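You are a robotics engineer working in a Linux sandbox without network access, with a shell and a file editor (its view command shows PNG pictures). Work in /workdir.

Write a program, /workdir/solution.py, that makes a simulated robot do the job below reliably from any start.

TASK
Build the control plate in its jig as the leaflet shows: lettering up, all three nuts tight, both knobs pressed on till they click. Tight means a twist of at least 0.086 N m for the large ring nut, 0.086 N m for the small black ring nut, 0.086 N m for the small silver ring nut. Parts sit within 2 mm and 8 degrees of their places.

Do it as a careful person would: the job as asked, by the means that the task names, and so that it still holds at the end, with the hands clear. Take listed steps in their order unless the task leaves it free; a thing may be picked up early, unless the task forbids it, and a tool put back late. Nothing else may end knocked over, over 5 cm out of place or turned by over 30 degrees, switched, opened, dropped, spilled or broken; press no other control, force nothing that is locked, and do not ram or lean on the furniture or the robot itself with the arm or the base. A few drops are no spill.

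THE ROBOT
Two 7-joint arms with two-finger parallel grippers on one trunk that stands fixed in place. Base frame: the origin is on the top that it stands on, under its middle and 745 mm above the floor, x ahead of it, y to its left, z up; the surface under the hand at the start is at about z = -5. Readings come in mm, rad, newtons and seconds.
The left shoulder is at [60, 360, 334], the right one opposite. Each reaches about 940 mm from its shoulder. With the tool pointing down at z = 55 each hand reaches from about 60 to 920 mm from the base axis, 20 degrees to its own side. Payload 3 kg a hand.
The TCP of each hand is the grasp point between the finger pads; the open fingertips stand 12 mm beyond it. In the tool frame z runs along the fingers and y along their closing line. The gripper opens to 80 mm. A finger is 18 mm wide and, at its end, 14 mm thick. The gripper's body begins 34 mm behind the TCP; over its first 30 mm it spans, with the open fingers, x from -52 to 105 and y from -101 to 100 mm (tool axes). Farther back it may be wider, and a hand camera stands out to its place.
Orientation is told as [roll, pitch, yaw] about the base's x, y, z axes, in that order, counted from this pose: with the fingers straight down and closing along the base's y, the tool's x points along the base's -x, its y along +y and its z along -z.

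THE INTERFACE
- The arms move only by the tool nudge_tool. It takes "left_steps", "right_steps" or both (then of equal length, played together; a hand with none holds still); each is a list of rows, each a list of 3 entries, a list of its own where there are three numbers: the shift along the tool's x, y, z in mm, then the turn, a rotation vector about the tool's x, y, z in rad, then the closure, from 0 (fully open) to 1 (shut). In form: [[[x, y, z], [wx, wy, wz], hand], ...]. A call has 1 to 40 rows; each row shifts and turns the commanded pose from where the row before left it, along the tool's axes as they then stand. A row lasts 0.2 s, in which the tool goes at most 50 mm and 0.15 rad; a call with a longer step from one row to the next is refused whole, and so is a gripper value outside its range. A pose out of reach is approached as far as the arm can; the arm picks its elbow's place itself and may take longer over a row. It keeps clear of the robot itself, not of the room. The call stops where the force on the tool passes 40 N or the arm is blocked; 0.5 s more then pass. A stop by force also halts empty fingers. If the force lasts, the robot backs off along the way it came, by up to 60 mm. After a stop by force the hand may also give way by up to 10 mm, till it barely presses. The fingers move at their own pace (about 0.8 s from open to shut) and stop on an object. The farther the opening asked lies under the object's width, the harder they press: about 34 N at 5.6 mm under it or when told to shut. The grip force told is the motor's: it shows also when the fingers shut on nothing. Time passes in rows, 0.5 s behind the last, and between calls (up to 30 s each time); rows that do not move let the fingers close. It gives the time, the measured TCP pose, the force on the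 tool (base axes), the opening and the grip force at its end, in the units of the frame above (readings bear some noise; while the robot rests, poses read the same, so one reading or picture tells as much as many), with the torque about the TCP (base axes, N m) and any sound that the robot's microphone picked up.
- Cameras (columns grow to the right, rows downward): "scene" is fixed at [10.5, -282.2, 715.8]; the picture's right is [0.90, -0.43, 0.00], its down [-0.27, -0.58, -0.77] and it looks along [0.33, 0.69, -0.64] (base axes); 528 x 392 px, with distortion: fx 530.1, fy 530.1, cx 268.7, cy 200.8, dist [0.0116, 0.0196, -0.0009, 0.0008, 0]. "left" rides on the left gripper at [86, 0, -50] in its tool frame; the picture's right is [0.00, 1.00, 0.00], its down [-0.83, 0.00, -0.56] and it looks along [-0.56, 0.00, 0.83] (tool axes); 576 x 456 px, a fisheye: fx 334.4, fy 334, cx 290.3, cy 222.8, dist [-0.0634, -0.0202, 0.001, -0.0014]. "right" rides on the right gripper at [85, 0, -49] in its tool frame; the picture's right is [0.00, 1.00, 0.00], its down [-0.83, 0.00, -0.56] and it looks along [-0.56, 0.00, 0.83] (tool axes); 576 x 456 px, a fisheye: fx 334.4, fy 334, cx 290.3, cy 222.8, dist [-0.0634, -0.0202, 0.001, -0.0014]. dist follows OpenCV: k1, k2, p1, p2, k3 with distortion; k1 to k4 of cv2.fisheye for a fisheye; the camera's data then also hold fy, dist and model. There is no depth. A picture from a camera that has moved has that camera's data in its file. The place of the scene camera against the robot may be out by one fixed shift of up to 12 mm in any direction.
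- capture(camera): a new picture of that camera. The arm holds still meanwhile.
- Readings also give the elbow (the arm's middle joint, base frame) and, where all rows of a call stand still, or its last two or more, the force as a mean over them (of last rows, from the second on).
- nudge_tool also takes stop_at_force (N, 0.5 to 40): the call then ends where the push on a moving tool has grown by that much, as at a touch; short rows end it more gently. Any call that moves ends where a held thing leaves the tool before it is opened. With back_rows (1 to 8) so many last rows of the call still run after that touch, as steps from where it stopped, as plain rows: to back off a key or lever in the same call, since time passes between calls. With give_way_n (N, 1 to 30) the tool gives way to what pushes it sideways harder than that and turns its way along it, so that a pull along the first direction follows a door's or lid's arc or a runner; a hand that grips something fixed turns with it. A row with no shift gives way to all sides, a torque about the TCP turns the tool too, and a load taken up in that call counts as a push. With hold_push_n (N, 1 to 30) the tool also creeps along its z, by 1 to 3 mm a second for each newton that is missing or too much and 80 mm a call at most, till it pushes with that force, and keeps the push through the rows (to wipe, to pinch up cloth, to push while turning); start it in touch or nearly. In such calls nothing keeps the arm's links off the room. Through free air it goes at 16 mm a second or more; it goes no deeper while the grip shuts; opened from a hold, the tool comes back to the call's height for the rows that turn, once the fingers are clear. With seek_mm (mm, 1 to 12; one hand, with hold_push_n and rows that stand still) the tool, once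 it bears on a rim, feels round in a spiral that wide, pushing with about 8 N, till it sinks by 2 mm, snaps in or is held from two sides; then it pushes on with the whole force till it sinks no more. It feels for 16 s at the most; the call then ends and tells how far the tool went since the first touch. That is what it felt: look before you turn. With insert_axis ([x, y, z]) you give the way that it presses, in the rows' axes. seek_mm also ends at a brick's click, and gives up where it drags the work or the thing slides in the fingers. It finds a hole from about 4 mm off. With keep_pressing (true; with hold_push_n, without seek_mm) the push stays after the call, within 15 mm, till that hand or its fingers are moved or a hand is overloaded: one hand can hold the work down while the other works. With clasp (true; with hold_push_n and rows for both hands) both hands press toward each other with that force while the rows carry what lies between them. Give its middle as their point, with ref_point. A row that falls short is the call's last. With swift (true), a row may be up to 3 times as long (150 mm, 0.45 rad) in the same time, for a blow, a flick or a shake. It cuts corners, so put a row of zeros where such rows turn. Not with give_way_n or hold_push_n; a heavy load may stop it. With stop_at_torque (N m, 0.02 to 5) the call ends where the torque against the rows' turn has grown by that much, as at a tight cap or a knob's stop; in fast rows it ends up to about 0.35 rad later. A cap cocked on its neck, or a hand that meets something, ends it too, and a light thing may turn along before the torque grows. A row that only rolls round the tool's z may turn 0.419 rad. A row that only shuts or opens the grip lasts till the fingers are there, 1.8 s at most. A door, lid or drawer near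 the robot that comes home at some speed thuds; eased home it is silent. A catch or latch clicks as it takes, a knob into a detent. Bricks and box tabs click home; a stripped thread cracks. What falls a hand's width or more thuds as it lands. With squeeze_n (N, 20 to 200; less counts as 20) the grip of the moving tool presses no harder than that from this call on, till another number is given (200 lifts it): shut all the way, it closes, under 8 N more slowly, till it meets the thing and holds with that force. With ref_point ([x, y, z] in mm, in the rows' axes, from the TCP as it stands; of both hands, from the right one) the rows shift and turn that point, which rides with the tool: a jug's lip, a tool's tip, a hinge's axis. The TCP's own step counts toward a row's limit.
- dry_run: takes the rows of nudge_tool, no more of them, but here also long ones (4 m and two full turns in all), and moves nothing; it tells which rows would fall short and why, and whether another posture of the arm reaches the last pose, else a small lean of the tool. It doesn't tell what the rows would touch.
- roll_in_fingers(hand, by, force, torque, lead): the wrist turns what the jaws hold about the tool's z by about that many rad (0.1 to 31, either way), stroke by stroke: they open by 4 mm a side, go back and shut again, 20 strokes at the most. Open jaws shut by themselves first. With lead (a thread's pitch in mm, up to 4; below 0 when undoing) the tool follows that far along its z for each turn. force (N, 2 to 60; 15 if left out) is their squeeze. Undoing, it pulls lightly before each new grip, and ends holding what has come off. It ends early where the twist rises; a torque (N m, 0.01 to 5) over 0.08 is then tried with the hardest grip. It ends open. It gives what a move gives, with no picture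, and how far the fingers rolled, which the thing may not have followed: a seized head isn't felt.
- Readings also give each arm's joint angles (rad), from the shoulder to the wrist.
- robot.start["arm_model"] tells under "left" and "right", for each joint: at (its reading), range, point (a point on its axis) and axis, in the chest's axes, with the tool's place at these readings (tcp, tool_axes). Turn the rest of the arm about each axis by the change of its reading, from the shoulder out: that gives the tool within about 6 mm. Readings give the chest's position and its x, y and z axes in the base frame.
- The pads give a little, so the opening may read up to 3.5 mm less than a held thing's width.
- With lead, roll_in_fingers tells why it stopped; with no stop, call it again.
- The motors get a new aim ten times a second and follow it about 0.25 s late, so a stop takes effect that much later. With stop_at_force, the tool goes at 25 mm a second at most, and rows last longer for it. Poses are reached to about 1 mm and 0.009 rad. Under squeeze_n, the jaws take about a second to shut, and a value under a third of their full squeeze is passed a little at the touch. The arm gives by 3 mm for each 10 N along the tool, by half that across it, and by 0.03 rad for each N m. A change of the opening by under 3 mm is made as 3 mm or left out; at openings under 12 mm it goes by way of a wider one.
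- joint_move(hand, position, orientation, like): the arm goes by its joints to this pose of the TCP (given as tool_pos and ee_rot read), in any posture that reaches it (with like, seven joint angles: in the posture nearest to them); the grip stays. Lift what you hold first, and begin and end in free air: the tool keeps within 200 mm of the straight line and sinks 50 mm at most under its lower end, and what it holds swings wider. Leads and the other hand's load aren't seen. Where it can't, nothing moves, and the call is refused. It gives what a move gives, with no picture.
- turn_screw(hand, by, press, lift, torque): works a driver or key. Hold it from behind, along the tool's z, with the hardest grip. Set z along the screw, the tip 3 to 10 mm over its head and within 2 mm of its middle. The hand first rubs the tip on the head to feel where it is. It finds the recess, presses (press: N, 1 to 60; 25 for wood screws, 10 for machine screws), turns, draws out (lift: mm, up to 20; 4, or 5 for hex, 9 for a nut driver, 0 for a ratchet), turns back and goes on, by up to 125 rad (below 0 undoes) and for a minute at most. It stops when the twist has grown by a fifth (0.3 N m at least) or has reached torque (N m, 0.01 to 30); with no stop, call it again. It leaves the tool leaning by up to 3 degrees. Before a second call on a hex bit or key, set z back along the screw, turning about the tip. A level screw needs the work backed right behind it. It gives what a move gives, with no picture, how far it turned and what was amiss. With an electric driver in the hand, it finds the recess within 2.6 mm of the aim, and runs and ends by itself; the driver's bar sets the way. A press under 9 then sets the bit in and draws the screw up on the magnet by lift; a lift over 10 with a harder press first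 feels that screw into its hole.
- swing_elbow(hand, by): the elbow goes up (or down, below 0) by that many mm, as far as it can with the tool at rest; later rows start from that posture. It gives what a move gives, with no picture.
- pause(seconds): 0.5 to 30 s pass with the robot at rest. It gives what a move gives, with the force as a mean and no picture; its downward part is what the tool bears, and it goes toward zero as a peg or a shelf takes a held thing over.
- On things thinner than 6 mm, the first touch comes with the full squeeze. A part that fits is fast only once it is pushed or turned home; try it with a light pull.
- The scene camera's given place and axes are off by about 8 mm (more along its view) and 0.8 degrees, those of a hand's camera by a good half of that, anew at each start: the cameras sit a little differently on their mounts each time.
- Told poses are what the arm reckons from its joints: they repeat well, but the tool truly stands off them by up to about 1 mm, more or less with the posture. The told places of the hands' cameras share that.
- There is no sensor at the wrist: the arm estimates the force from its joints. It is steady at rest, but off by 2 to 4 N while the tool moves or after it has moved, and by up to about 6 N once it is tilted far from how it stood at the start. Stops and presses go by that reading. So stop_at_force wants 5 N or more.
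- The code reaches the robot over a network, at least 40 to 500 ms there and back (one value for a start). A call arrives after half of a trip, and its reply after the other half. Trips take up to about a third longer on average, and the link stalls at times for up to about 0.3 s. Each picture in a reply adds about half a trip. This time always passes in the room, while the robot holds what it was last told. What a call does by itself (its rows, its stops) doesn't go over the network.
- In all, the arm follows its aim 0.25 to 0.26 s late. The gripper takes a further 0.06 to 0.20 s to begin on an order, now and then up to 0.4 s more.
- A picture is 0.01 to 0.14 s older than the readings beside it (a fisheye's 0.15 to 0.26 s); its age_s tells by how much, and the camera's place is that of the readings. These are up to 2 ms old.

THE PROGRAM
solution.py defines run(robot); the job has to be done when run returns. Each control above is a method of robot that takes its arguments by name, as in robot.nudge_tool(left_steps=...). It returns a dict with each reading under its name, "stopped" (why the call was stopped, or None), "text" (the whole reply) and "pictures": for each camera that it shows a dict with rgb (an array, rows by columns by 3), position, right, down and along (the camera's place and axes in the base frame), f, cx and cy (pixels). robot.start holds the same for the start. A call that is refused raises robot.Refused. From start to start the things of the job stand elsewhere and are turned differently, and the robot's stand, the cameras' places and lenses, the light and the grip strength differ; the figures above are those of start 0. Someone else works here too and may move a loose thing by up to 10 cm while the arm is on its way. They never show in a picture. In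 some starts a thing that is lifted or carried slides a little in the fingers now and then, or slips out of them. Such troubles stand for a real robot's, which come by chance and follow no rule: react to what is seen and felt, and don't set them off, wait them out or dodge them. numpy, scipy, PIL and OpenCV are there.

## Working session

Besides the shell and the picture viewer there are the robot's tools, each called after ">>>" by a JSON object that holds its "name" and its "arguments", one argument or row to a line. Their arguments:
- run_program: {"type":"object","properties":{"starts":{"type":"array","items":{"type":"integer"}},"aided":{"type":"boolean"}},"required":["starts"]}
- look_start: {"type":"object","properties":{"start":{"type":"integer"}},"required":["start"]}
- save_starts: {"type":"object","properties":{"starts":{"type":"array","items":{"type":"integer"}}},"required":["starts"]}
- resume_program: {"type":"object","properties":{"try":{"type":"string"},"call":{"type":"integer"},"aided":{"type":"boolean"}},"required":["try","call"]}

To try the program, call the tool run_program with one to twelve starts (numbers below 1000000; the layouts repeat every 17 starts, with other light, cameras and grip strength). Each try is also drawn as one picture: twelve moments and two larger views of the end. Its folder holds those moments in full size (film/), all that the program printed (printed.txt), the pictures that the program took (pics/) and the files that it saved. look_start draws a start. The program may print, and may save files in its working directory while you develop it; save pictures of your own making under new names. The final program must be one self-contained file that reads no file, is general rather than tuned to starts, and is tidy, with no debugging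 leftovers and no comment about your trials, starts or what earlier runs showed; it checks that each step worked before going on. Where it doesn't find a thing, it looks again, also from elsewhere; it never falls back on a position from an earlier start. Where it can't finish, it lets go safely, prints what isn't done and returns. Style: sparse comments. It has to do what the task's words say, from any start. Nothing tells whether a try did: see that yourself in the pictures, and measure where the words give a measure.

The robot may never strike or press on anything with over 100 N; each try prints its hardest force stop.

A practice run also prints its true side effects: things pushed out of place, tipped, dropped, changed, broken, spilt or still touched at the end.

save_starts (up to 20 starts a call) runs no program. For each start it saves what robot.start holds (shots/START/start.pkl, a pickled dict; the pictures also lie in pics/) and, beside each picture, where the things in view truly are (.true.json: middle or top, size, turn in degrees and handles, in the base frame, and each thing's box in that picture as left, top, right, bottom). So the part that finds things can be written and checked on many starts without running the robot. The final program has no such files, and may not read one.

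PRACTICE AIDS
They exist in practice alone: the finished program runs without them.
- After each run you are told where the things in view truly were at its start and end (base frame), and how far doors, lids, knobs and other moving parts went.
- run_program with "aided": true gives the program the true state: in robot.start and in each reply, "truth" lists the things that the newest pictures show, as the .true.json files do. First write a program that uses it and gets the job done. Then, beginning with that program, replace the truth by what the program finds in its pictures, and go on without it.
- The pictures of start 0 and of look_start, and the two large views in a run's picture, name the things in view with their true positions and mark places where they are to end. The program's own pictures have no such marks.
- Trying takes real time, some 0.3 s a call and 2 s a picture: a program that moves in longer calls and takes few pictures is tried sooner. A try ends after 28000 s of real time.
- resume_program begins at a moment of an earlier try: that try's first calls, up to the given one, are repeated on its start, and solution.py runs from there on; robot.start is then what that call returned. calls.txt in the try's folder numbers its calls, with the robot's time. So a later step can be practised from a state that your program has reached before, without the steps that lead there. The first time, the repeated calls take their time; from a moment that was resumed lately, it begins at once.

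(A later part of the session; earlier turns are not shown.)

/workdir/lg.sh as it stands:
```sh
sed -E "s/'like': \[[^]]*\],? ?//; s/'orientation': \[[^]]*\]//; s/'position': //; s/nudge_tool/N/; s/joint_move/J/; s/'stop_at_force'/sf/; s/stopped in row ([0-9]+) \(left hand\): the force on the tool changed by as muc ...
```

```bash
cd /workdir; for r in 18 21 24 25; do echo == $r; sh lg.sh 026_start$r | grep "##" | cut -c1-170; done; echo == 17; sh lg.sh 026_start17 | sed -n '18,42p' | cut -c1-300; echo == 26; sh lg.sh 026_start26 | grep -B9 -m1 "PRINT Trying" | cut -c1-330; echo == 30;  sh lg.sh 026_start30 | grep -A100 "PLAN blue" | grep "##\|stopped\|TOUCH" | cut -c1-300
```

```text
== 18
   ## cal [0.92 0.98 0.98 0.98 0.97] [  3.2   1.2 -10. ] [-0.003  0.015 -0.004]
   ## NOTSEEN blue pot c18 0.25 [303.7 289.5  40.3] yaw 27.8 tilt 90.0 TRUE [136.0,514.0,21.0] y-28.0 t0 [-1.0,43.0]
   ## NOTSEEN blue pot c21 0.32 [151.  271.4  -1.7] yaw -0.0 tilt 0.0 TRUE [136.0,514.0,21.0] y-28.0 t0 [-1.0,43.0]
   ## NOTSEEN blue pot c28 0.26 [281.6 291.   39.1] yaw -88.1 tilt 89.9 TRUE [136.0,514.0,21.0] y-28.0 t0 [-1.0,43.0]
   ## NOTSEEN blue pot c33 0.23 [187.4 289.   11.1] yaw -69.8 tilt 90.0 TRUE [136.0,514.0,21.0] y-28.0 t0 [-1.0,43.0]
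   ## NOTSEEN blue pot c43 0.37 [320.6 -11.4  11.4] yaw 0.8 tilt 90.0 TRUE [136.0,514.0,21.0] y-28.0 t0 [-1.0,43.0]
   ## NOTSEEN blue pot c48 0.24 [257.8  -6.1   7.2] yaw 2.8 tilt 90.0 TRUE [136.0,514.0,21.0] y-28.0 t0 [-1.0,43.0]
   ## NOTSEEN blue pot c59 0.27 [273.2  34.4  10.6] yaw -179.1 tilt 90.0 TRUE [136.0,514.0,21.0] y-28.0 t0 [-1.0,43.0]
   ## NOTSEEN blue pot c63 0.24 [295.1 424.1  21.3] yaw 23.8 tilt 90.0 TRUE [136.0,514.0,21.0] y-28.0 t0 [-1.0,43.0]
   ## PRINT Stopped: the blue pot is nowhere to be seen. Not fitted: toggle switch,blue pot,green pot,plate,large nut,black nut,silver nut,black knob,cream knob.
   ## PRINT real 382 s
== 21
   ## cal [0.97 0.95 0.97 0.99 0.98] [-3.9  0.4  8.5] [-0.002 -0.005 -0.008]
   ## NOTSEEN blue pot c18 0.29 [263.1 495.3   5.8] yaw 36.8 tilt 0.0 TRUE [169.0,679.0,14.0] y94.0 t0 [-9.0,36.0]
   ## NOTSEEN blue pot c20 0.23 [267.5 366.5  14.4] yaw 177.0 tilt 90.0 TRUE [169.0,679.0,14.0] y94.0 t0 [-9.0,36.0]
   ## NOTSEEN blue pot c30 0.34 [320.9  62.4   5.4] yaw 178.7 tilt 90.0 TRUE [169.0,679.0,14.0] y94.0 t0 [-9.0,36.0]
   ## NOTSEEN blue pot c36 0.25 [257.1  99.6   0.8] yaw 92.1 tilt 90.0 TRUE [169.0,679.0,14.0] y94.0 t0 [-9.0,36.0]
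   ## NOTSEEN blue pot c47 0.38 [446.5 317.1   0.5] yaw 85.7 tilt 90.0 TRUE [169.0,679.0,14.0] y94.0 t0 [-9.0,36.0]
   ## NOTSEEN blue pot c54 0.34 [446.7 319.    0.6] yaw -16.6 tilt 90.0 TRUE [169.0,679.0,14.0] y94.0 t0 [-9.0,36.0]
   ## NOTSEEN blue pot c65 0.38 [317.8  50.4   1. ] yaw 76.0 tilt 90.0 TRUE [169.0,679.0,14.0] y94.0 t0 [-9.0,36.0]
   ## NOTSEEN blue pot c72 0.25 [257.5 147.7   3.6] yaw -2.4 tilt 90.0 TRUE [169.0,679.0,14.0] y94.0 t0 [-9.0,36.0]
   ## PRINT Stopped: the blue pot is nowhere to be seen. Not fitted: toggle switch,blue pot,green pot,plate,large nut,black nut,silver nut,black knob,cream knob.
   ## PRINT real 380 s
== 24
   ## cal [0.92 0.96 0.87 0.99 0.98] [-1.8 -0.5  1.5] [-0.008  0.003  0.002]
   ## NOTSEEN blue pot c22 0.31 [255.9 272.8  18.6] yaw -176.9 tilt 90.0 TRUE [125.0,508.0,15.0] y76.0 t0 [-7.0,37.0]
   ## NOTSEEN blue pot c25 0.26 [289.3 456.6   5.6] yaw 20.1 tilt 0.0 TRUE [125.0,508.0,15.0] y76.0 t0 [-7.0,37.0]
   ## NOTSEEN blue pot c35 0.34 [304.1  26.   -8.4] yaw 14.1 tilt 0.0 TRUE [125.0,508.0,15.0] y76.0 t0 [-7.0,37.0]
   ## NOTSEEN blue pot c41 0.22 [259.1  54.8   4.7] yaw -177.1 tilt 90.0 TRUE [125.0,508.0,15.0] y76.0 t0 [-7.0,37.0]
   ## NOTSEEN blue pot c52 0.35 [405.1 433.    0.7] yaw 24.9 tilt 90.0 TRUE [125.0,508.0,15.0] y76.0 t0 [-7.0,37.0]
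   ## NOTSEEN blue pot c59 0.34 [171.  339.   18.9] yaw -173.6 tilt 90.0 TRUE [125.0,508.0,15.0] y76.0 t0 [-7.0,37.0]
   ## NOTSEEN blue pot c69 0.23 [279.4  99.8   0.4] yaw 86.9 tilt 90.0 TRUE [125.0,508.0,15.0] y76.0 t0 [-7.0,37.0]
   ## NOTSEEN blue pot c76 0.22 [246.2 103.3   0.8] yaw -99.7 tilt 90.0 TRUE [125.0,508.0,15.0] y76.0 t0 [-7.0,37.0]
   ## PRINT Stopped: the blue pot is nowhere to be seen. Not fitted: toggle switch,blue pot,green pot,plate,large nut,black nut,silver nut,black knob,cream knob.
   ## PRINT real 401 s
== 25
   ## cal [0.98 0.98 0.98 0.98 0.98] [-0.2  3.9  5.5] [ 0.005 -0.006  0.01 ]
   ## NOTSEEN blue pot c20 0.28 [281.1 446.   21.4] yaw 89.2 tilt 90.0 TRUE [131.0,446.0,17.0] y80.0 t0 [-5.0,40.0]
   ## NOTSEEN blue pot c22 0.44 [275.8 460.1  17.1] yaw 93.3 tilt 90.0 TRUE [131.0,446.0,17.0] y80.0 t0 [-5.0,40.0]
   ## NOTSEEN blue pot c29 0.25 [292.1 421.2  36.2] yaw 3.2 tilt 90.0 TRUE [131.0,446.0,17.0] y80.0 t0 [-5.0,40.0]
   ## NOTSEEN blue pot c31 0.27 [248.7 433.6  21.5] yaw -131.0 tilt 90.0 TRUE [131.0,446.0,17.0] y80.0 t0 [-5.0,40.0]
   ## NOTSEEN blue pot c39 0.33 [318.9 -28.4   3.7] yaw 116.4 tilt 90.0 TRUE [131.0,446.0,17.0] y80.0 t0 [-5.0,40.0]
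   ## NOTSEEN blue pot c45 0.3 [328.9  17.1   3.8] yaw -48.4 tilt 90.0 TRUE [131.0,446.0,17.0] y80.0 t0 [-5.0,40.0]
   ## NOTSEEN blue pot c54 0.26 [278.3 290.5  35.8] yaw 10.0 tilt 90.0 TRUE [131.0,446.0,17.0] y80.0 t0 [-5.0,40.0]
   ## NOTSEEN blue pot c57 0.23 [278.3 426.5  40.1] yaw -172.8 tilt 90.0 TRUE [131.0,446.0,17.0] y80.0 t0 [-5.0,40.0]
   ## PRINT Stopped: the blue pot is nowhere to be seen. Not fitted: toggle switch,blue pot,green pot,plate,large nut,black nut,silver nut,black knob,cream knob.
   ## PRINT real 390 s
== 17
   ## PLAN toggle switch cost 4.4 w 11.3 [ 1. -0. 39.] (274 621 46 y71 l-10) (312 425 56 y71 l-10) True [-52.   0.  10.]
25 N {'squeeze_n': 200,'l': (2,[0,0,0],[0,0,0],0.7)} ->t 76.5 p [308.0,617.6,111.7] [0.0,-0.155,1.569] F [0.2,1.5,0.7] T -0.07 w 24.0 0.1 q [1.03,0.61,-1.48,2.82,1.2,0.5,0.01]
26 J {[272.241,615.055,100.196],} ->t 78.3 p [271.5,615.1,100.4] [0.004,-0.176,1.243] F [-0.2,0.3,0.8] T 0.0 w 24.0 0.0 q [1.0,0.57,-1.47,2.88,1.44,0.44,-0.56]
28 N {sf: 15,'l': (6,[3.6,-0.3,21.1],[0.002,0.001,-0.0],0.7)} ->t 80.5 p [273.0,615.1,79.0] [0.004,-0.175,1.244] F [-0.8,0.8,1.4] T -0.04 w 24.0 0.1 q [0.85,0.58,-1.29,2.84,1.57,0.42,-0.66]
   ## seen toggle switch c29 0.75 [274.9 622.9   7.1] yaw -92.9 tilt 0.0 TRUE [275.0,622.0,34.0] y-94.0 t0 [7.0,60.0]
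31 N {sf: 7,'l': (29,[-1.0,0.2,33.7],[-0.0,0.0,-0.013],0.7)} ->t 88.5 p [274.6,620.4,45.0] [-0.004,-0.173,1.262] F [-1.8,-0.8,1.9] T 0.13 w 24.0 0.1 q [0.67,0.69,-1.1,2.76,1.77,0.48,-0.78]
32 N {'squeeze_n': 25,'l': (2,[0,0,0],[0,0,0],1.0)} ->t 90.8 p [274.9,620.6,45.5] [-0.004,-0.171,1.262] F [-0.7,-0.9,6.0] T -0.01 w 10.6 20.2 q [0.67,0.69,-1.1,2.76,1.76,0.47,-0.78]
34 N {sf: 15,'l': (4,[-2.4,-0.0,-13.8],[0.0,0.0,0.0],1.0)} ->t 92.7 p [275.1,620.3,58.0] [-0.005,-0.171,1.262] F [-0.4,-0.7,1.7] T 0.04 w 10.6 20.1 q [0.71,0.64,-1.16,2.79,1.69,0.45,-0.74]
35 J {[274.837,620.675,72.921],} ->t 94.5 p [274.5,620.2,72.7] [-0.005,-0.173,1.258] F [0.3,-0.4,1.6] T -0.16 w 10.6 20.2 q [0.53,0.34,-1.04,2.82,1.48,0.18,-0.67]
36 J {[282.481,579.365,72.921],} ->t 96.0 p [281.7,579.6,73.0] [-0.003,-0.176,1.257] F [0.1,0.5,2.5] T -0.13 w 10.6 20.6 q [0.36,0.19,-0.74,2.89,1.43,-0.01,-0.54]
38 N {sf: 15,'l': (11,[34.6,-19.4,-5.9],[0.001,0.002,0.002],1.0)} ->t 99.3 p [290.2,540.0,72.6] [-0.002,-0.168,1.256] F [0.2,1.2,0.1] T 0.07 w 10.6 20.3 q [0.48,0.15,-0.71,2.95,1.37,-0.05,-0.35]
40 N {sf: 15,'l': (11,[33.5,-19.0,-12.9],[0.001,-0.001,0.003],1.0)} ->t 102.7 p [297.7,501.5,79.9] [-0.003,-0.17,1.256] F [0.9,0.8,0.5] T -0.02 w 10.6 20.3 q [1.22,0.15,-1.3,3.04,1.2,-0.01,-0.02]
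   REFUSED J {[304.32,461.338,79.921],} it found no way there; nothing moved from [1.215,0.15,-1.295,3.037,1.199,-0.012,-0.017]
42 N {sf: 15,'l': (11,[35.0,-19.1,-6.0],[0.001,-0.0,0.004],1.0)} ->t 106.3 p [304.2,461.2,79.6] [-0.004,-0.171,1.248] F [1.1,-0.3,1.9] T -0.01 w 10.6 19.6 q [1.54,0.3,-1.38,3.03,1.4,0.12,0.02]
44 N {sf: 15,'l': (10,[32.7,-18.4,-5.7],[-0.0,-0.0,0.001],1.0)} ->t 110.4 p [310.2,428.0,79.7] [-0.004,-0.171,1.248] F [-0.1,0.2,0.8] T -0.04 w 10.6 20.2 q [1.86,0.78,-1.4,3.03,1.6,0.6,0.14] left hand out of reach,approached as far as the arm can: row 10 (row 10: the arm would meet the robot's body;
46 N {sf: 15,'l': (3,[4.9,-2.2,7.7],[-0.001,-0.0,-0.0],1.0)} ->t 112.3 p [311.0,423.9,70.6] [-0.004,-0.171,1.248] F [-0.6,-0.5,0.4] T 0.08 w 10.6 20.0 q [1.82,0.78,-1.33,3.01,1.66,0.59,0.12]
   ## PRINT Trying again: the toggle switch does not sit in the fingers as it should.
48 N {'squeeze_n': 25,'l': (2,[0,0,0],[0,0,0],1.0)} ->t 114.4 p [311.1,423.8,71.0] [-0.004,-0.171,1.248] F [-0.5,-0.2,0.2] T 0.05 w 10.6 20.4 q [1.82,0.78,-1.33,3.01,1.66,0.59,0.12]
49 dry {'l': (2,[-2.6,-0.1,-14.8],[0.0,0.0,0.0],1.0)} left hand would fall short: row 2 (row 2: joint 4 at its end (1 is at the shoulder); short by 7.0 mm and 0.0 rad; another posture of the arm reaches the last pose)
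   ## PRINT Trying again: a straight move is out of reach.
50 N {'squeeze_n': 25,'l': (2,[0,0,0],[0,0,0],1.0)} ->t 116.0 p [311.1,423.8,71.0] [-0.004,-0.171,1.248] F [-0.6,-0.3,0.1] T 0.05 w 10.6 19.9 q [1.82,0.78,-1.33,3.01,1.66,0.59,0.12]
51 dry {'l': (2,[-2.6,-0.1,-14.8],[0.0,0.0,0.0],1.0)} left hand would fall short: row 2 (row 2: joint 4 at its end (1 is at the shoulder); short by 7.0 mm and 0.0 rad; another posture of the arm reaches the last pose)
   ## PRINT Trying again: a straight move is out of reach.
52 N {'squeeze_n': 25,'l': (2,[0,0,0],[0,0,0],1.0)} ->t 117.7 p [311.1,423.8,71.0] [-0.004,-0.171,1.248] F [-0.6,-0.2,0.2] T 0.05 w 10.6 20.1 q [1.82,0.78,-1.33,3.01,1.66,0.59,0.12]
53 dry {'l': (2,[-2.6,-0.1,-14.8],[0.0,0.0,0.0],1.0)} left hand would fall short: row 2 (row 2: joint 4 at its end (1 is at the shoulder); short by 7.0 mm and 0.0 rad; another posture of the arm reaches the last pose)
== 26
   ## put green pot [0.6,-0.4,1.1,0.0,-0.1,-0.1]
119 N {'squeeze_n': 200,'l': (2,[0,0,0],[0,0,0],0.62)} ->t 226.8 p [288.5,212.4,48.1] [0.004,0.173,3.117] F [-1.5,1.9,0.1] T -0.1 w 31.1 0.0 q [0.5,0.18,-0.16,2.82,-2.12,0.03,-0.7]
121 N {sf: 15,'l': (10,[-0.0,0.0,-36.2],[-0.0,0.0,-0.0],0.62)} ->t 229.7 p [282.7,213.0,83.5] [0.004,0.173,3.117] F [-1.5,0.7,-1.4] T -0.06 w 31.1 0.0 q [0.56,-0.05,-0.28,3.02,-1.5,0.06,-1.39]
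   ## jig [-0.0,0.3,-0.1,0.0,0.0,-0.0] 0.93
   ## over_seat green pot score 0.69 proud 1.0
   ## seen green pot c122 0.69 [289.5 212.5  21.4] yaw -91.3 tilt 0.5 TRUE [286.0,212.0,43.0] y-91.0 t0 [21.0,66.0]
   ## BUILT green pot TRUE [286.0,212.0,43.0] y-91.0 t0 [21.0,66.0]
   ## PLAN plate cost 1.8 w 35.8 [0. 0. 7.] (345 462 25 y-91 l0) (290 264 52 y-91 l0) True [ 0.  0. 35.]
123 dry {'l': (2,[3.5,0.1,-20.1],[0.0,0.0,0.0],0.62)} left hand would fall short: row 1,2 (row 1: joint 4 at its end (1 is at the shoulder); short by 9.0 mm and 0.0 rad; another posture of the arm reaches the last pose)
   ## PRINT Trying again: a straight move is out of reach.
== 30
   ## PLAN blue pot cost 3.5 w 17.6 [ 0.  0. 28.] (243 208 35 y169 l-0) (304 259 44 y3 l-0) True [ 0.  0. 10.]
   ## seen blue pot c66 0.71 [242.1 207.9   6.3] yaw 78.4 tilt 0.1 TRUE [246.0,207.0,29.0] y78.0 t0 [7.0,52.0]
73 N {sf: 15,'l': (5,[5.8,-10.5,-14.0],[0.0,0.001,0.433],1.0)} ->t 152.1 p [249.3,213.2,57.7] [-0.004,0.0,2.643] F [-0.4,0.8,0.0] T 0.01 w 5.8 9.5 q [0.12,0.28,0.78,2.76,2.28,-0.26,1.23] stopped in row 4 (left hand): the held thing left the tool; the commanded pose is now the measured one
   ## PRINT Trying again: a straight move was stopped.
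85 N {sf: 7,'l': (34,[0.0,0.2,40.0],[0.0,0.0,0.0],1.0)} ->t 171.2 p [347.9,154.3,23.1] [-0.004,0.0,2.644] F [-0.1,1.3,2.0] T 0.14 w 4.5 29.1 q [0.12,0.62,0.68,2.37,2.15,-0.46,1.14] TOUCH 33
   ## NOTSEEN blue pot c97 0.41 [340.5 155.3  37.2] yaw -129.8 tilt 90.0 TRUE [332.0,163.0,29.0] y31.0 t173 [5.0,53.0]
   ## NOTSEEN blue pot c100 0.3 [269.7 189.9   6. ] yaw -167.3 tilt 0.0 TRUE [332.0,163.0,29.0] y31.0 t173 [5.0,53.0]
   ## NOTSEEN blue pot c106 0.41 [331.3 155.1   7. ] yaw 167.6 tilt 0.0 TRUE [332.0,163.0,29.0] y31.0 t173 [5.0,53.0]
   ## NOTSEEN blue pot c108 0.28 [269.3 201.5   5.7] yaw -157.8 tilt 0.0 TRUE [332.0,163.0,29.0] y31.0 t173 [5.0,53.0]
   ## NOTSEEN blue pot c115 0.44 [338.  152.8  37.8] yaw -140.5 tilt 90.0 TRUE [332.0,163.0,29.0] y31.0 t173 [5.0,53.0]
   ## NOTSEEN blue pot c123 0.3 [350.2 -20.2   5.4] yaw 1.1 tilt 90.0 TRUE [332.0,163.0,29.0] y31.0 t173 [5.0,53.0]
   ## NOTSEEN blue pot c132 0.42 [328.9 132.5  14.7] yaw 111.7 tilt 90.0 TRUE [332.0,163.0,29.0] y31.0 t173 [5.0,53.0]
   ## PRINT Stopped: the blue pot is nowhere to be seen. Not fitted: blue pot,green pot,plate,large nut,black nut,silver nut,black knob,cream knob.
   ## PRINT real 501 s
```

```bash
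cd /workdir && ls && wc -l src/*.py && cat src/p1.py src/p2.py
```

```text
__pycache__
b.sh
d.sh
dev
lg.sh
pics
r.sh
runs
shots
solution.py
src
start0
tmp
  262 src/p1.py
  199 src/p2.py
  167 src/p3.py
  175 src/p4.py
  181 src/p5.py
  127 src/p6.py
  345 src/p7.py
 1456 total
"""Builds the control plate in its jig with the left arm and its hand camera. Units: mm, rad, N."""
from collections import namedtuple
from contextlib import suppress
from itertools import chain, islice, product
from operator import itemgetter

import cv2
import numpy as np
from scipy import ndimage
from scipy.spatial.transform import Rotation

PI = np.pi
norm = np.linalg.norm
first, second = itemgetter(0), itemgetter(1)


class Trouble(Exception):
    """A step did not work."""


class Lost(Trouble):
    """A step did not work, and trying again will not help."""


class OutOfReach(Trouble):
    """The arm cannot make a planned move."""


# ---------------------------------------------------------------- geometry

def rot(vector):
    return Rotation.from_rotvec(vector).as_matrix()


def rotvec(R):
    return Rotation.from_matrix(R).as_rotvec()


def rz(a):
    c, s, o = np.cos(a), np.sin(a), np.zeros(np.shape(a))
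    return np.stack([c, -s, o, s, c, o, o, o, o + 1], -1).reshape(o.shape + (3, 3))


def ry(a):
    c, s, o = np.cos(a), np.sin(a), np.zeros(np.shape(a))
    return np.stack([c, o, s, o, o + 1, o, -s, o, c], -1).reshape(o.shape + (3, 3))


def wrap(a, period=2 * PI):
    return (a + period / 2) % period - period / 2


def unit(v):
    return v / (norm(v, axis=-1, keepdims=True) + 1e-12)


def grid(*axes):
    return np.stack(np.meshgrid(*axes, indexing="ij"), -1).reshape(-1, len(axes)).astype(float)


def downward(yaw, lean=0.0):
    """Tool axes with the fingers down; a lean above 0 raises the camera's side."""
    return rz(yaw) @ ry(lean) @ np.diag([-1.0, 1.0, -1.0])


class Pose:
    def __init__(self, p=(0, 0, 0), R=None):
        self.p = np.array(p, float)
        self.R = np.eye(3) if R is None else R

    def __call__(self, points):
        return np.asarray(points, float) @ self.R.T + self.p

    def __matmul__(self, other):
        return Pose(self(other.p), self.R @ other.R)

    @property
    def inv(self):
        return Pose(-self.p @ self.R, self.R.T)

    @property
    def yaw(self):
        return np.arctan2(self.R[1, 0], self.R[0, 0])

    @property
    def tilt(self):
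        return np.arccos(np.clip(self.R[2, 2], -1, 1))

    def moved(self, shift, turn=(0, 0, 0)):
        return Pose(self.p + shift, rot(turn) @ self.R)

    def raised(self, height):
        return self.moved([0, 0, height])


# ---------------------------------------------------------------- the arm's shape and postures

SHOULDER = np.array([60.0, 360.0, 334.0])
UPPER_ARM, FOREARM, WRIST = np.array([[82.5, 0, 316], [-82.5, 0, 384], [-88, 0, 207]])
LIMITS = np.array([[-2.862, -1.727, -2.862, 0.105, -2.862, -0.575, -3.647],
                   [2.862, 1.727, 2.862, 3.036, 2.862, 3.124, 2.076]])
# Balls that cover the links: link, centre in the link's frame, radius.
BALLS = np.array([
    [0, 0, 0, -290, 74], [0, -60, 0, -284, 90], [0, 0, 0, -220, 62],
    [1, 0, 65, 0, 64], [1, 0, 50, -50, 58], [1, 0, 15, -110, 57], [1, 0, 0, -170, 57],
    [2, 0, -65, 0, 64], [2, 0, 0, 0, 60], [2, 0, -50, 50, 58], [2, 0, -15, 110, 57], [2, 0, 0, 170, 57],
    [3, -82, 0, -90, 58], [3, 0, -60, 0, 66], [4, 0, 60, 0, 66], [4, -82, 0, 90, 58],
    [5, 0, 0, -220, 58], [5, 0, -50, -170, 48], [5, 0, -85, -110, 32], [5, 0, -90, -60, 36], [5, 0, -76, 0, 63],
    [6, 0, 0, 0, 54], [6, -88, 0, -42, 52], [6, -88, 0, 15, 48],
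    [7, 0, 0, -130, 47], [7, 0, 58, -125, 32], [7, -34, 0, -56, 22], [7, 91, 0, -60, 21], [7, 55, 0, -75, 15],
    *[[7, 0, y, z, 31] for y in (-72, -36, 0, 36, 72) for z in (-60, -90)]], float)
LINK, RADII = BALLS[:, 0].astype(int), BALLS[:, 4]
# Straight moves may come a little nearer to the robot itself than joint moves.
JOINT_SPARE, NUDGE_SPARE = 1.0, -4.0


def link_frames(q):
    """Axes and origins of the base and the seven links, for each row of joint angles."""
    R = [np.tile(np.eye(3), (len(q), 1, 1))]
    for i in range(7):
        R.append(R[-1] @ (ry(q[:, i]) if i % 2 else rz(-q[:, i])))
    shoulder = np.tile(SHOULDER, (len(q), 1))
    elbow = shoulder + R[3] @ UPPER_ARM
    wrist = elbow + R[4] @ FOREARM
    tcp = wrist + R[6] @ WRIST
    return np.stack(R, 1), np.stack([shoulder] * 3 + [elbow] * 2 + [wrist] * 2 + [tcp], 1)


def tool_at(q):
    R, P = link_frames(q[None])
    return Pose(P[0, 7], R[0, 7])


def postures(pose, samples=120):
    """All joint angles that reach a tool pose, sampled along the last joint."""
    q7 = np.linspace(*LIMITS[:, 6], samples)
    R6 = pose.R @ rz(q7)
    v = SHOULDER - pose.p + R6 @ WRIST
    a, b = norm(UPPER_ARM), norm(FOREARM)
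    found = []
    with np.errstate(invalid="ignore"):
        q4 = np.arccos(((v ** 2).sum(1) - a * a - b * b) / (2 * a * b)) + np.arccos(UPPER_ARM @ FOREARM / a / b)
        v4 = -ry(-q4) @ UPPER_ARM - FOREARM
        v6 = np.einsum("nij,ni->nj", R6, v)
        for side in (1, -1):
            q6 = wrap(side * np.arccos(v4[:, 2] / np.hypot(v6[:, 0], v6[:, 2])) - np.arctan2(v6[:, 0], v6[:, 2]))
            v5 = np.einsum("nij,nj->ni", ry(q6), v6)
            q5 = wrap(np.arctan2(v5[:, 1], v5[:, 0]) - np.arctan2(v4[:, 1], v4[:, 0]))
            R3 = R6 @ (ry(q4) @ rz(-q5) @ ry(q6)).transpose(0, 2, 1)
            for s in (1, -1):
                found.append(np.stack([-np.arctan2(s * R3[:, 1, 2], s * R3[:, 0, 2]), s * np.arccos(R3[:, 2, 2]),
                                       -np.arctan2(s * R3[:, 2, 1], -s * R3[:, 2, 0]), q4, q5, q6, q7], 1))
    q = np.vstack(found)
    return q[((q > LIMITS[0]) & (q < LIMITS[1])).all(1)]


def ball_centres(q):
    R, P = link_frames(q)
    return P[:, LINK] + np.einsum("nkij,kj->nki", R[:, LINK], BALLS[:, 1:4])


def self_clearance(q):
    """Room to spare beyond the distance that the robot keeps from itself."""
    c, near, far = ball_centres(q), LINK <= 2, LINK >= 5
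    kept = RADII[near, None] + RADII[far] + np.where(LINK[far] == 7, 42, 18)
    return (norm(c[:, near, None] - c[:, None, far], axis=-1) - kept).min((1, 2))


def dexterity(q):
    R, P = link_frames(q)
    axes = np.stack([R[:, i + 1, :, 1 if i % 2 else 2] for i in range(7)], 1)
    levers = P[:, 7:] - P[:, [0, 0, 0, 3, 5, 5, 7]]
    return np.linalg.svd(np.concatenate([np.cross(axes, levers) / 300, axes], 2), compute_uv=False)[:, -1]


def hand_points(opening):
    """Points on the fingers and a little outside the gripper's body and its fittings, in the tool frame."""
    profile = [(0, 12), (7, 12), (14, 12), (0, 3), (15, 3), (0, -6), (16, -6), (8, -16), (22, -16), (27, -26)]
    fingers = [(x, s * (opening / 2 + y), z) for x in (-9, 0, 9) for s in (-1, 1) for y, z in profile]
    span = np.linspace(-104, 104, 15)
    return np.vstack([fingers, grid([-22, 0, 22], span, [-31]), grid([-34, 34], span, [-62, -95]),
                      grid([-55, -38], [-18, 0, 18], [-34, -54, -74]), grid([72, 90, 107], [-15, 0, 15], [-37, -64])])


class Room:
    """Boxes that the arm keeps clear of, and the height above which the hand travels."""

    def __init__(self):
        self.boxes, self.ceiling = {}, 270.0
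        self.add("mast", Pose([0, 0, 0], ry(-0.18)), [-30, -35, 0], [30, 35, 1000])
        self.add("mast foot", Pose(), [-70, -60, -20], [70, 60, 110])

    def add(self, name, pose, low, high):
        low, high = np.array(low, float), np.array(high, float)
        self.boxes[name] = (pose((low + high) / 2), pose.R, (high - low) / 2)

    def distance(self, points, far=50.0):
        """How far each point is from the nearest box, up to far."""
        least, flat = np.full(points.shape[:-1], far), points.reshape(-1, 3)
        low, high = flat.min(0) - far, flat.max(0) + far
        centres, axes, halves = map(np.array, zip(*self.boxes.values()))
        reach = (np.abs(axes) * halves[:, None]).sum(2)
        for i in np.flatnonzero(((centres + reach > low) & (centres - reach < high)).all(1)):
            d = np.abs((points - centres[i]) @ axes[i]) - halves[i]
            least = np.minimum(least, norm(np.maximum(d, 0), axis=-1) + np.minimum(d.max(-1), 0))
        return least

    def clear(self, points, poses, margin):
        """Whether points of the tool stay clear on the straight way through the poses."""
        places = [pose(points) for pose in poses]
        swept = [np.linspace(a, b, 2 + int(norm(b[0] - a[0]) / 9))[1:] for a, b in zip(places, places[1:])]
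        return all(self.distance(p, margin + 1.0).min() >= margin for p in places[:1] + swept)

    def arm_clearance(self, q):
        links = (LINK >= 3) & (RADII > 31)
        return (self.distance(ball_centres(q)[:, links], 120.0) - RADII[links]).min(1)

    def strain(self, q, spare):
        """How awkward each posture is: near joint limits, itself, the room or a singularity."""
        def lack(value, enough):
            return np.maximum(0, 1 - value / enough) ** 2
        slack = np.minimum(q - LIMITS[0], LIMITS[1] - q)
        elbow = link_frames(q)[1][:, 3] - SHOULDER
        own, free = self_clearance(q), self.arm_clearance(q)
        return (2 * lack(slack, np.array([.5, .4, .5, .25, .5, .4, .6])).sum(1) + 4 * lack(slack, 0.06).sum(1)
                + 4 * lack(own, 40) + lack(own, 4) + 6 * lack(free, 45) + 3 * lack(dexterity(q), 0.3)
                + (elbow[:, 1] / 300) ** 2 + ((326 - elbow[:, 2]) / 300) ** 2
                + np.where((own < spare) | (free < 8), np.inf, 0))

    def effort(self, pose, spare=NUDGE_SPARE):
        q = postures(pose)
        return self.strain(q, spare).min() if len(q) else np.inf

    def way_out(self, pose, points):
        """Two straight legs from a pose up to where a joint move may begin or end; None if there are none."""
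        rise = max(0, self.ceiling + 24 - pose(points)[:, 2].min())
        outward = unit((pose.p - SHOULDER) * [1, 1, 0])
        for shift in (0, 15, 30, -25, 50, -50, 80, 110):
            gate = pose.raised(rise).moved(shift * outward)
            if self.clear(points, [gate], 13) and self.effort(gate, 5) < np.inf:
                for knee in (pose.raised(rise * share) for share in (1, 0.5, 0.2, 0.05)):
                    if self.clear(points, [pose, knee, gate], 0) and self.effort(knee) < np.inf:
                        return [knee, gate]
        return None

    def low_ways(self, start, end, points):
        """Ways between two poses in short legs that stay just above the work, each with a cost for its detour."""
        swing = rotvec(end.R @ start.R.T)
        outward = unit(((start.p + end.p) / 2 - SHOULDER) * [1, 1, 0])
        turns = [swing] + [swing - 2 * PI * unit(swing)] * bool(abs(swing[2]) > 1.2 and abs(unit(swing)[2]) > 0.99)
        for bow, (early, late), turn in product((0, 40, -40, 90), ((0, 1), (0.45, 1), (0.3, 0.7)), turns):
            t = np.linspace(0, 1, 101)
            p = start.p + np.outer(t, end.p - start.p) * [1, 1, 0] + np.outer(np.sin(PI * t), bow * outward)
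            share = np.clip((t - early) / (late - early), 0, 1)
            run = np.r_[0, np.cumsum(np.hypot(norm(np.diff(p, axis=0), axis=1) / 50, np.diff(share) * norm(turn) / 0.5))]
            stops = np.searchsorted(run, np.linspace(0, run[-1], 2 + int(run[-1])))
            poses = [Pose(p[i], rot(turn * share[i]) @ start.R) for i in stops]
            rises = [next((rise for rise in range(0, 120, 7) if self.clear(points, [a.raised(rise), b.raised(rise)], 9)), None)
                     for a, b in zip(poses, poses[1:])]
            if None not in rises:
                rises = np.maximum.accumulate(rises + [end.p[2] - start.p[2]])
                yield abs(bow) / 60 + early + 0.3 * norm(turn), [pose.raised(rise) for pose, rise in zip(poses, rises)]


# ---------------------------------------------------------------- moving

NOTHING = np.zeros((0, 3))


def rows_between(start, goal, closure, step, turn=0.13):
    w = rotvec(start.R.T @ goal.R)
    n = int(np.clip(np.ceil(max(norm(goal.p - start.p) / step, norm(w) / turn)), 1, 40))
    return [[((goal.p - start.p) / n @ start.R @ rot(w * i / n)).tolist(), (w / n).tolist(), closure]
            for i in range(n)]


def told_pose(reply, hand):
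    return Pose(reply[hand + "_tool_pos"], Rotation.from_euler("xyz", reply[hand + "_ee_rot"]).as_matrix() @ downward(0))


class Arm:
    def __init__(self, robot, room):
        self.robot, self.room = robot, room
        self.closure = float(np.clip(1 - robot.start["left_opening"] / 80, 0, 1))
        self.load = NOTHING
        self.sounds = ""
        self.note(robot.start)

    def note(self, reply, goal=None):
        """Takes over the readings. Rows add to the commanded pose, so that is tracked as the aim."""
        self.pose = told_pose(reply, "left")
        self.q = np.array(reply["left_joint angles"])
        self.opening = reply["left_opening"]
        self.sounds += str(reply.get("heard") or "")
        self.aim = self.pose
        if goal is not None and not reply["stopped"] and norm(goal.p - self.pose.p) < 2:
            self.aim = goal.moved(0.4 * (self.pose.p - goal.p), 0.4 * rotvec(self.pose.R @ goal.R.T))
        return reply

    @property
    def points(self):
        return np.vstack([hand_points(self.opening), self.load])

    def nudge(self, rows, goal=None, **options):
        return self.note(self.robot.nudge_tool(left_steps=rows, **options), goal)

    def still(self, count=1):
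        return [[[0, 0, 0], [0, 0, 0], self.closure]] * count

    def jaws(self, opening, squeeze=200):
        self.closure = float(1 - opening / 80)
        self.nudge(self.still(2), self.aim, squeeze_n=squeeze)

    def reaches(self, goal):
        rows = rows_between(self.aim, goal, self.closure, 12)
        return "fall short" not in self.robot.dry_run(left_steps=rows)["text"]

    def line(self, goal, tolerance=1.5, guard=15):
        """Goes straight through free air."""
        if max(norm(goal.p - self.aim.p), 80 * norm(rotvec(goal.R @ self.aim.R.T))) < tolerance:
            return
        if not self.reaches(goal):
            raise OutOfReach("a straight move is out of reach")
        if self.nudge(rows_between(self.aim, goal, self.closure, 4), goal, stop_at_force=guard)["stopped"]:
            raise Trouble("a straight move was stopped")

    def feel(self, goal, force=7):
        """Creeps toward a pose; tells whether something was touched."""
        return bool(self.nudge(rows_between(self.aim, goal, self.closure, 1.2), goal, stop_at_force=force)["stopped"])

    def ranked(self, poses, stay=0.06, spare=JOINT_SPARE):
        """Postures for the first pose from which the later ones follow smoothly, the best first, and their costs."""
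        later = cost = None
        for i, pose in reversed(list(enumerate(poses))):
            q = postures(pose)
            if not len(q):
                return q, np.array([np.inf])
            onward = 0 if later is None else (cost + self.gap(q[:, None], later)).min(1)
            later, cost = q, self.room.strain(q, NUDGE_SPARE if i else spare) / min(len(poses), 5) + onward
        cost = cost + stay * ((later - self.q) ** 2).sum(1)
        return later[np.argsort(cost)[:np.isfinite(cost).sum()]], np.sort(cost)

    @staticmethod
    def gap(a, b):
        return ((a - b) ** 2 * [1, 4, 1, 4, 4, 4, 4]).sum(-1)

    def margins(self, q, low=False):
        """For each posture, the room to spare at the robot itself, round the arm and round the hand."""
        R, P = link_frames(q)
        points = self.points @ R[:, 7].transpose(0, 2, 1) + P[:, 7:]
        hand = np.minimum(self.room.distance(points, 25.0), np.inf if low else points[..., 2] - self.room.ceiling)
        return np.stack([self_clearance(q), self.room.arm_clearance(q), hand.min(1)], 1)

    def route(self, goal, rng, detour):
        """Joint waypoints to a posture, each leg straight and clear; None if there are none."""
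        need = np.clip(self.margins(np.array([self.q, goal])).min(0) - [1, 2, 1], [-8, 0, 8], [6, 20, 16])

        def clear(a, b):
            q = np.linspace(a, b, 3 + int(np.abs(a - b).max() / 0.04))
            return (self.margins(q[2::5]) >= need).all() and (self.margins(q) >= need).all()

        if not detour and clear(self.q, goal):
            return [goal]
        vias = self.q + rng.uniform(0, 1, (400, 1)) * (goal - self.q)
        vias += rng.normal(size=vias.shape) * rng.uniform(0.05, 0.6, (400, 1)) * [1, .6, 1, .6, 1, .6, 1]
        for end, height in product((self.q, goal), (30, 70)):
            q = postures(tool_at(end).raised(height))
            vias = np.vstack([vias, q[np.argsort(self.gap(q, end))[:1]]])
        vias = np.clip(vias, LIMITS[0] + 0.03, LIMITS[1] - 0.03)
        vias = vias[(self.margins(vias) >= need + 3).all(1)]
        vias = vias[np.argsort(norm(vias - self.q, axis=1) + norm(vias - goal, axis=1))][:70]
        heads, tails = [], []
        for via in vias:
            out, home = clear(self.q, via), clear(via, goal)
            if out and home:
                return [via, goal]
            heads += [via] * bool(out)
            tails += [via] * bool(home)
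        return next(([a, b, goal] for a in heads[:8] for b in tails[:8] if clear(a, b)), None)

    def travel(self, *poses):
        """Goes round all obstacles to the first pose, in a posture that suits the later ones too."""
        rng, tried = np.random.default_rng(0), []
        for q in self.ranked(poses)[0]:
            if any(np.abs(q - other).max() < 0.3 for other in tried) or len(tried) > 5:
                continue
            tried.append(q)
            for detour in (False, True):
                route = self.route(q, rng, detour)
                if route is None:
                    break
                if all(self.joint_move(via) for via in route):
                    return
        raise OutOfReach("the arm finds no way to %s" % poses[0].p.round())

    def joint_move(self, q, splits=3):
        goal = tool_at(q)
        try:
            reply = self.robot.joint_move(hand="left", position=goal.p.tolist(), like=q.tolist(),
                                          orientation=Rotation.from_matrix(goal.R @ downward(0)).as_euler("xyz").tolist())
        except self.robot.Refused:
            # With a load the robot refuses ways that tilt the tool much, but takes them in halves.
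            return splits > 0 and self.joint_move((self.q + q) / 2, splits - 1) and self.joint_move(q, splits - 1)
        stopped = self.note(reply, goal)["stopped"]
        if (stopped and "robot's body" not in stopped) or (len(self.load) and self.opening < 2):
            raise Trouble("the arm was stopped or lost its load")
        return not stopped

    def leave(self):
        """Rises to the height of travel."""
        if (self.margins(self.q[None]) < [JOINT_SPARE, -np.inf, 14]).any():
            rise = self.room.ceiling + 24 - self.aim(self.points)[:, 2].min()
            for pose in self.room.way_out(self.aim, self.points) or [self.aim.raised(max(rise, 0))]:
                self.line(pose)

    def visit(self, pose, *later, opening=None):
        """Comes down to a pose from above the work, in a posture that suits the later poses too."""
        self.leave()
        if opening is not None and abs(opening - self.opening) > 3:
            self.jaws(opening)
        way = self.room.way_out(pose, self.points)
        if way is None:
            raise OutOfReach("there is no room above %s" % pose.p.round())
        self.travel(way[1], way[0], pose, *later)
        self.line(way[0])
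        self.line(pose)

    def shift(self, pose, *later, opening):
        """Like visit, but goes straight where the pose is near and the posture suits."""
        poses = [pose, *later]
        steps = [Pose(pose.p, rot(t * rotvec(pose.R @ self.aim.R.T)) @ self.aim.R) for t in np.linspace(0, 1, 4)]
        near = norm((pose.p - self.aim.p)[:2]) < 8 and self.room.clear(hand_points(opening), steps, 1)
        if near and self.ranked(steps + poses, 1, NUDGE_SPARE)[1][0] < self.ranked(steps[-1:] * 4 + poses, 0, NUDGE_SPARE)[1][0] + 12:
            with suppress(OutOfReach):
                self.line(steps[0])
                self.jaws(opening)
                return self.line(pose)
        return self.visit(*poses, opening=opening)

    def low_way(self, start, later, points, stay):
        """The low way from a pose to the later ones that suits the arm best; empty if there is none."""
        options = ((cost + self.ranked(way + later, stay, NUDGE_SPARE)[1][0], way)
                   for cost, way in self.room.low_ways(start, later[0], points))
        return min(islice((o for o in options if o[0] < np.inf), 6), key=first, default=(0, []))[1]

    def bring(self, pose, *later):
        """Carries the load low and slowly, steering the elbow; goes over the top where that cannot be done."""
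        way = self.low_way(self.aim, [pose, *later], self.points, 3)
        with suppress(OutOfReach):
            for i, stop in enumerate(way):
                planned, options = self.ranked(way[i:] + [pose, *later], 3, NUDGE_SPARE)[0][0], postures(stop)
                natural = options[norm(options - self.q, axis=1).argmin()]
                steer = 0.2 < np.abs(planned - natural).max() < 1.2 and (
                    self.margins(np.linspace(self.q, planned, 12), True) >= [JOINT_SPARE, 8, 7]).all()
                if not (steer and self.joint_move(planned, 0)):
                    if self.room.arm_clearance(natural[None])[0] < 8:
                        raise OutOfReach("the elbow has no room")
                    self.line(stop)
            if way:
                return self.line(pose)
        return self.visit(pose, *later)
```

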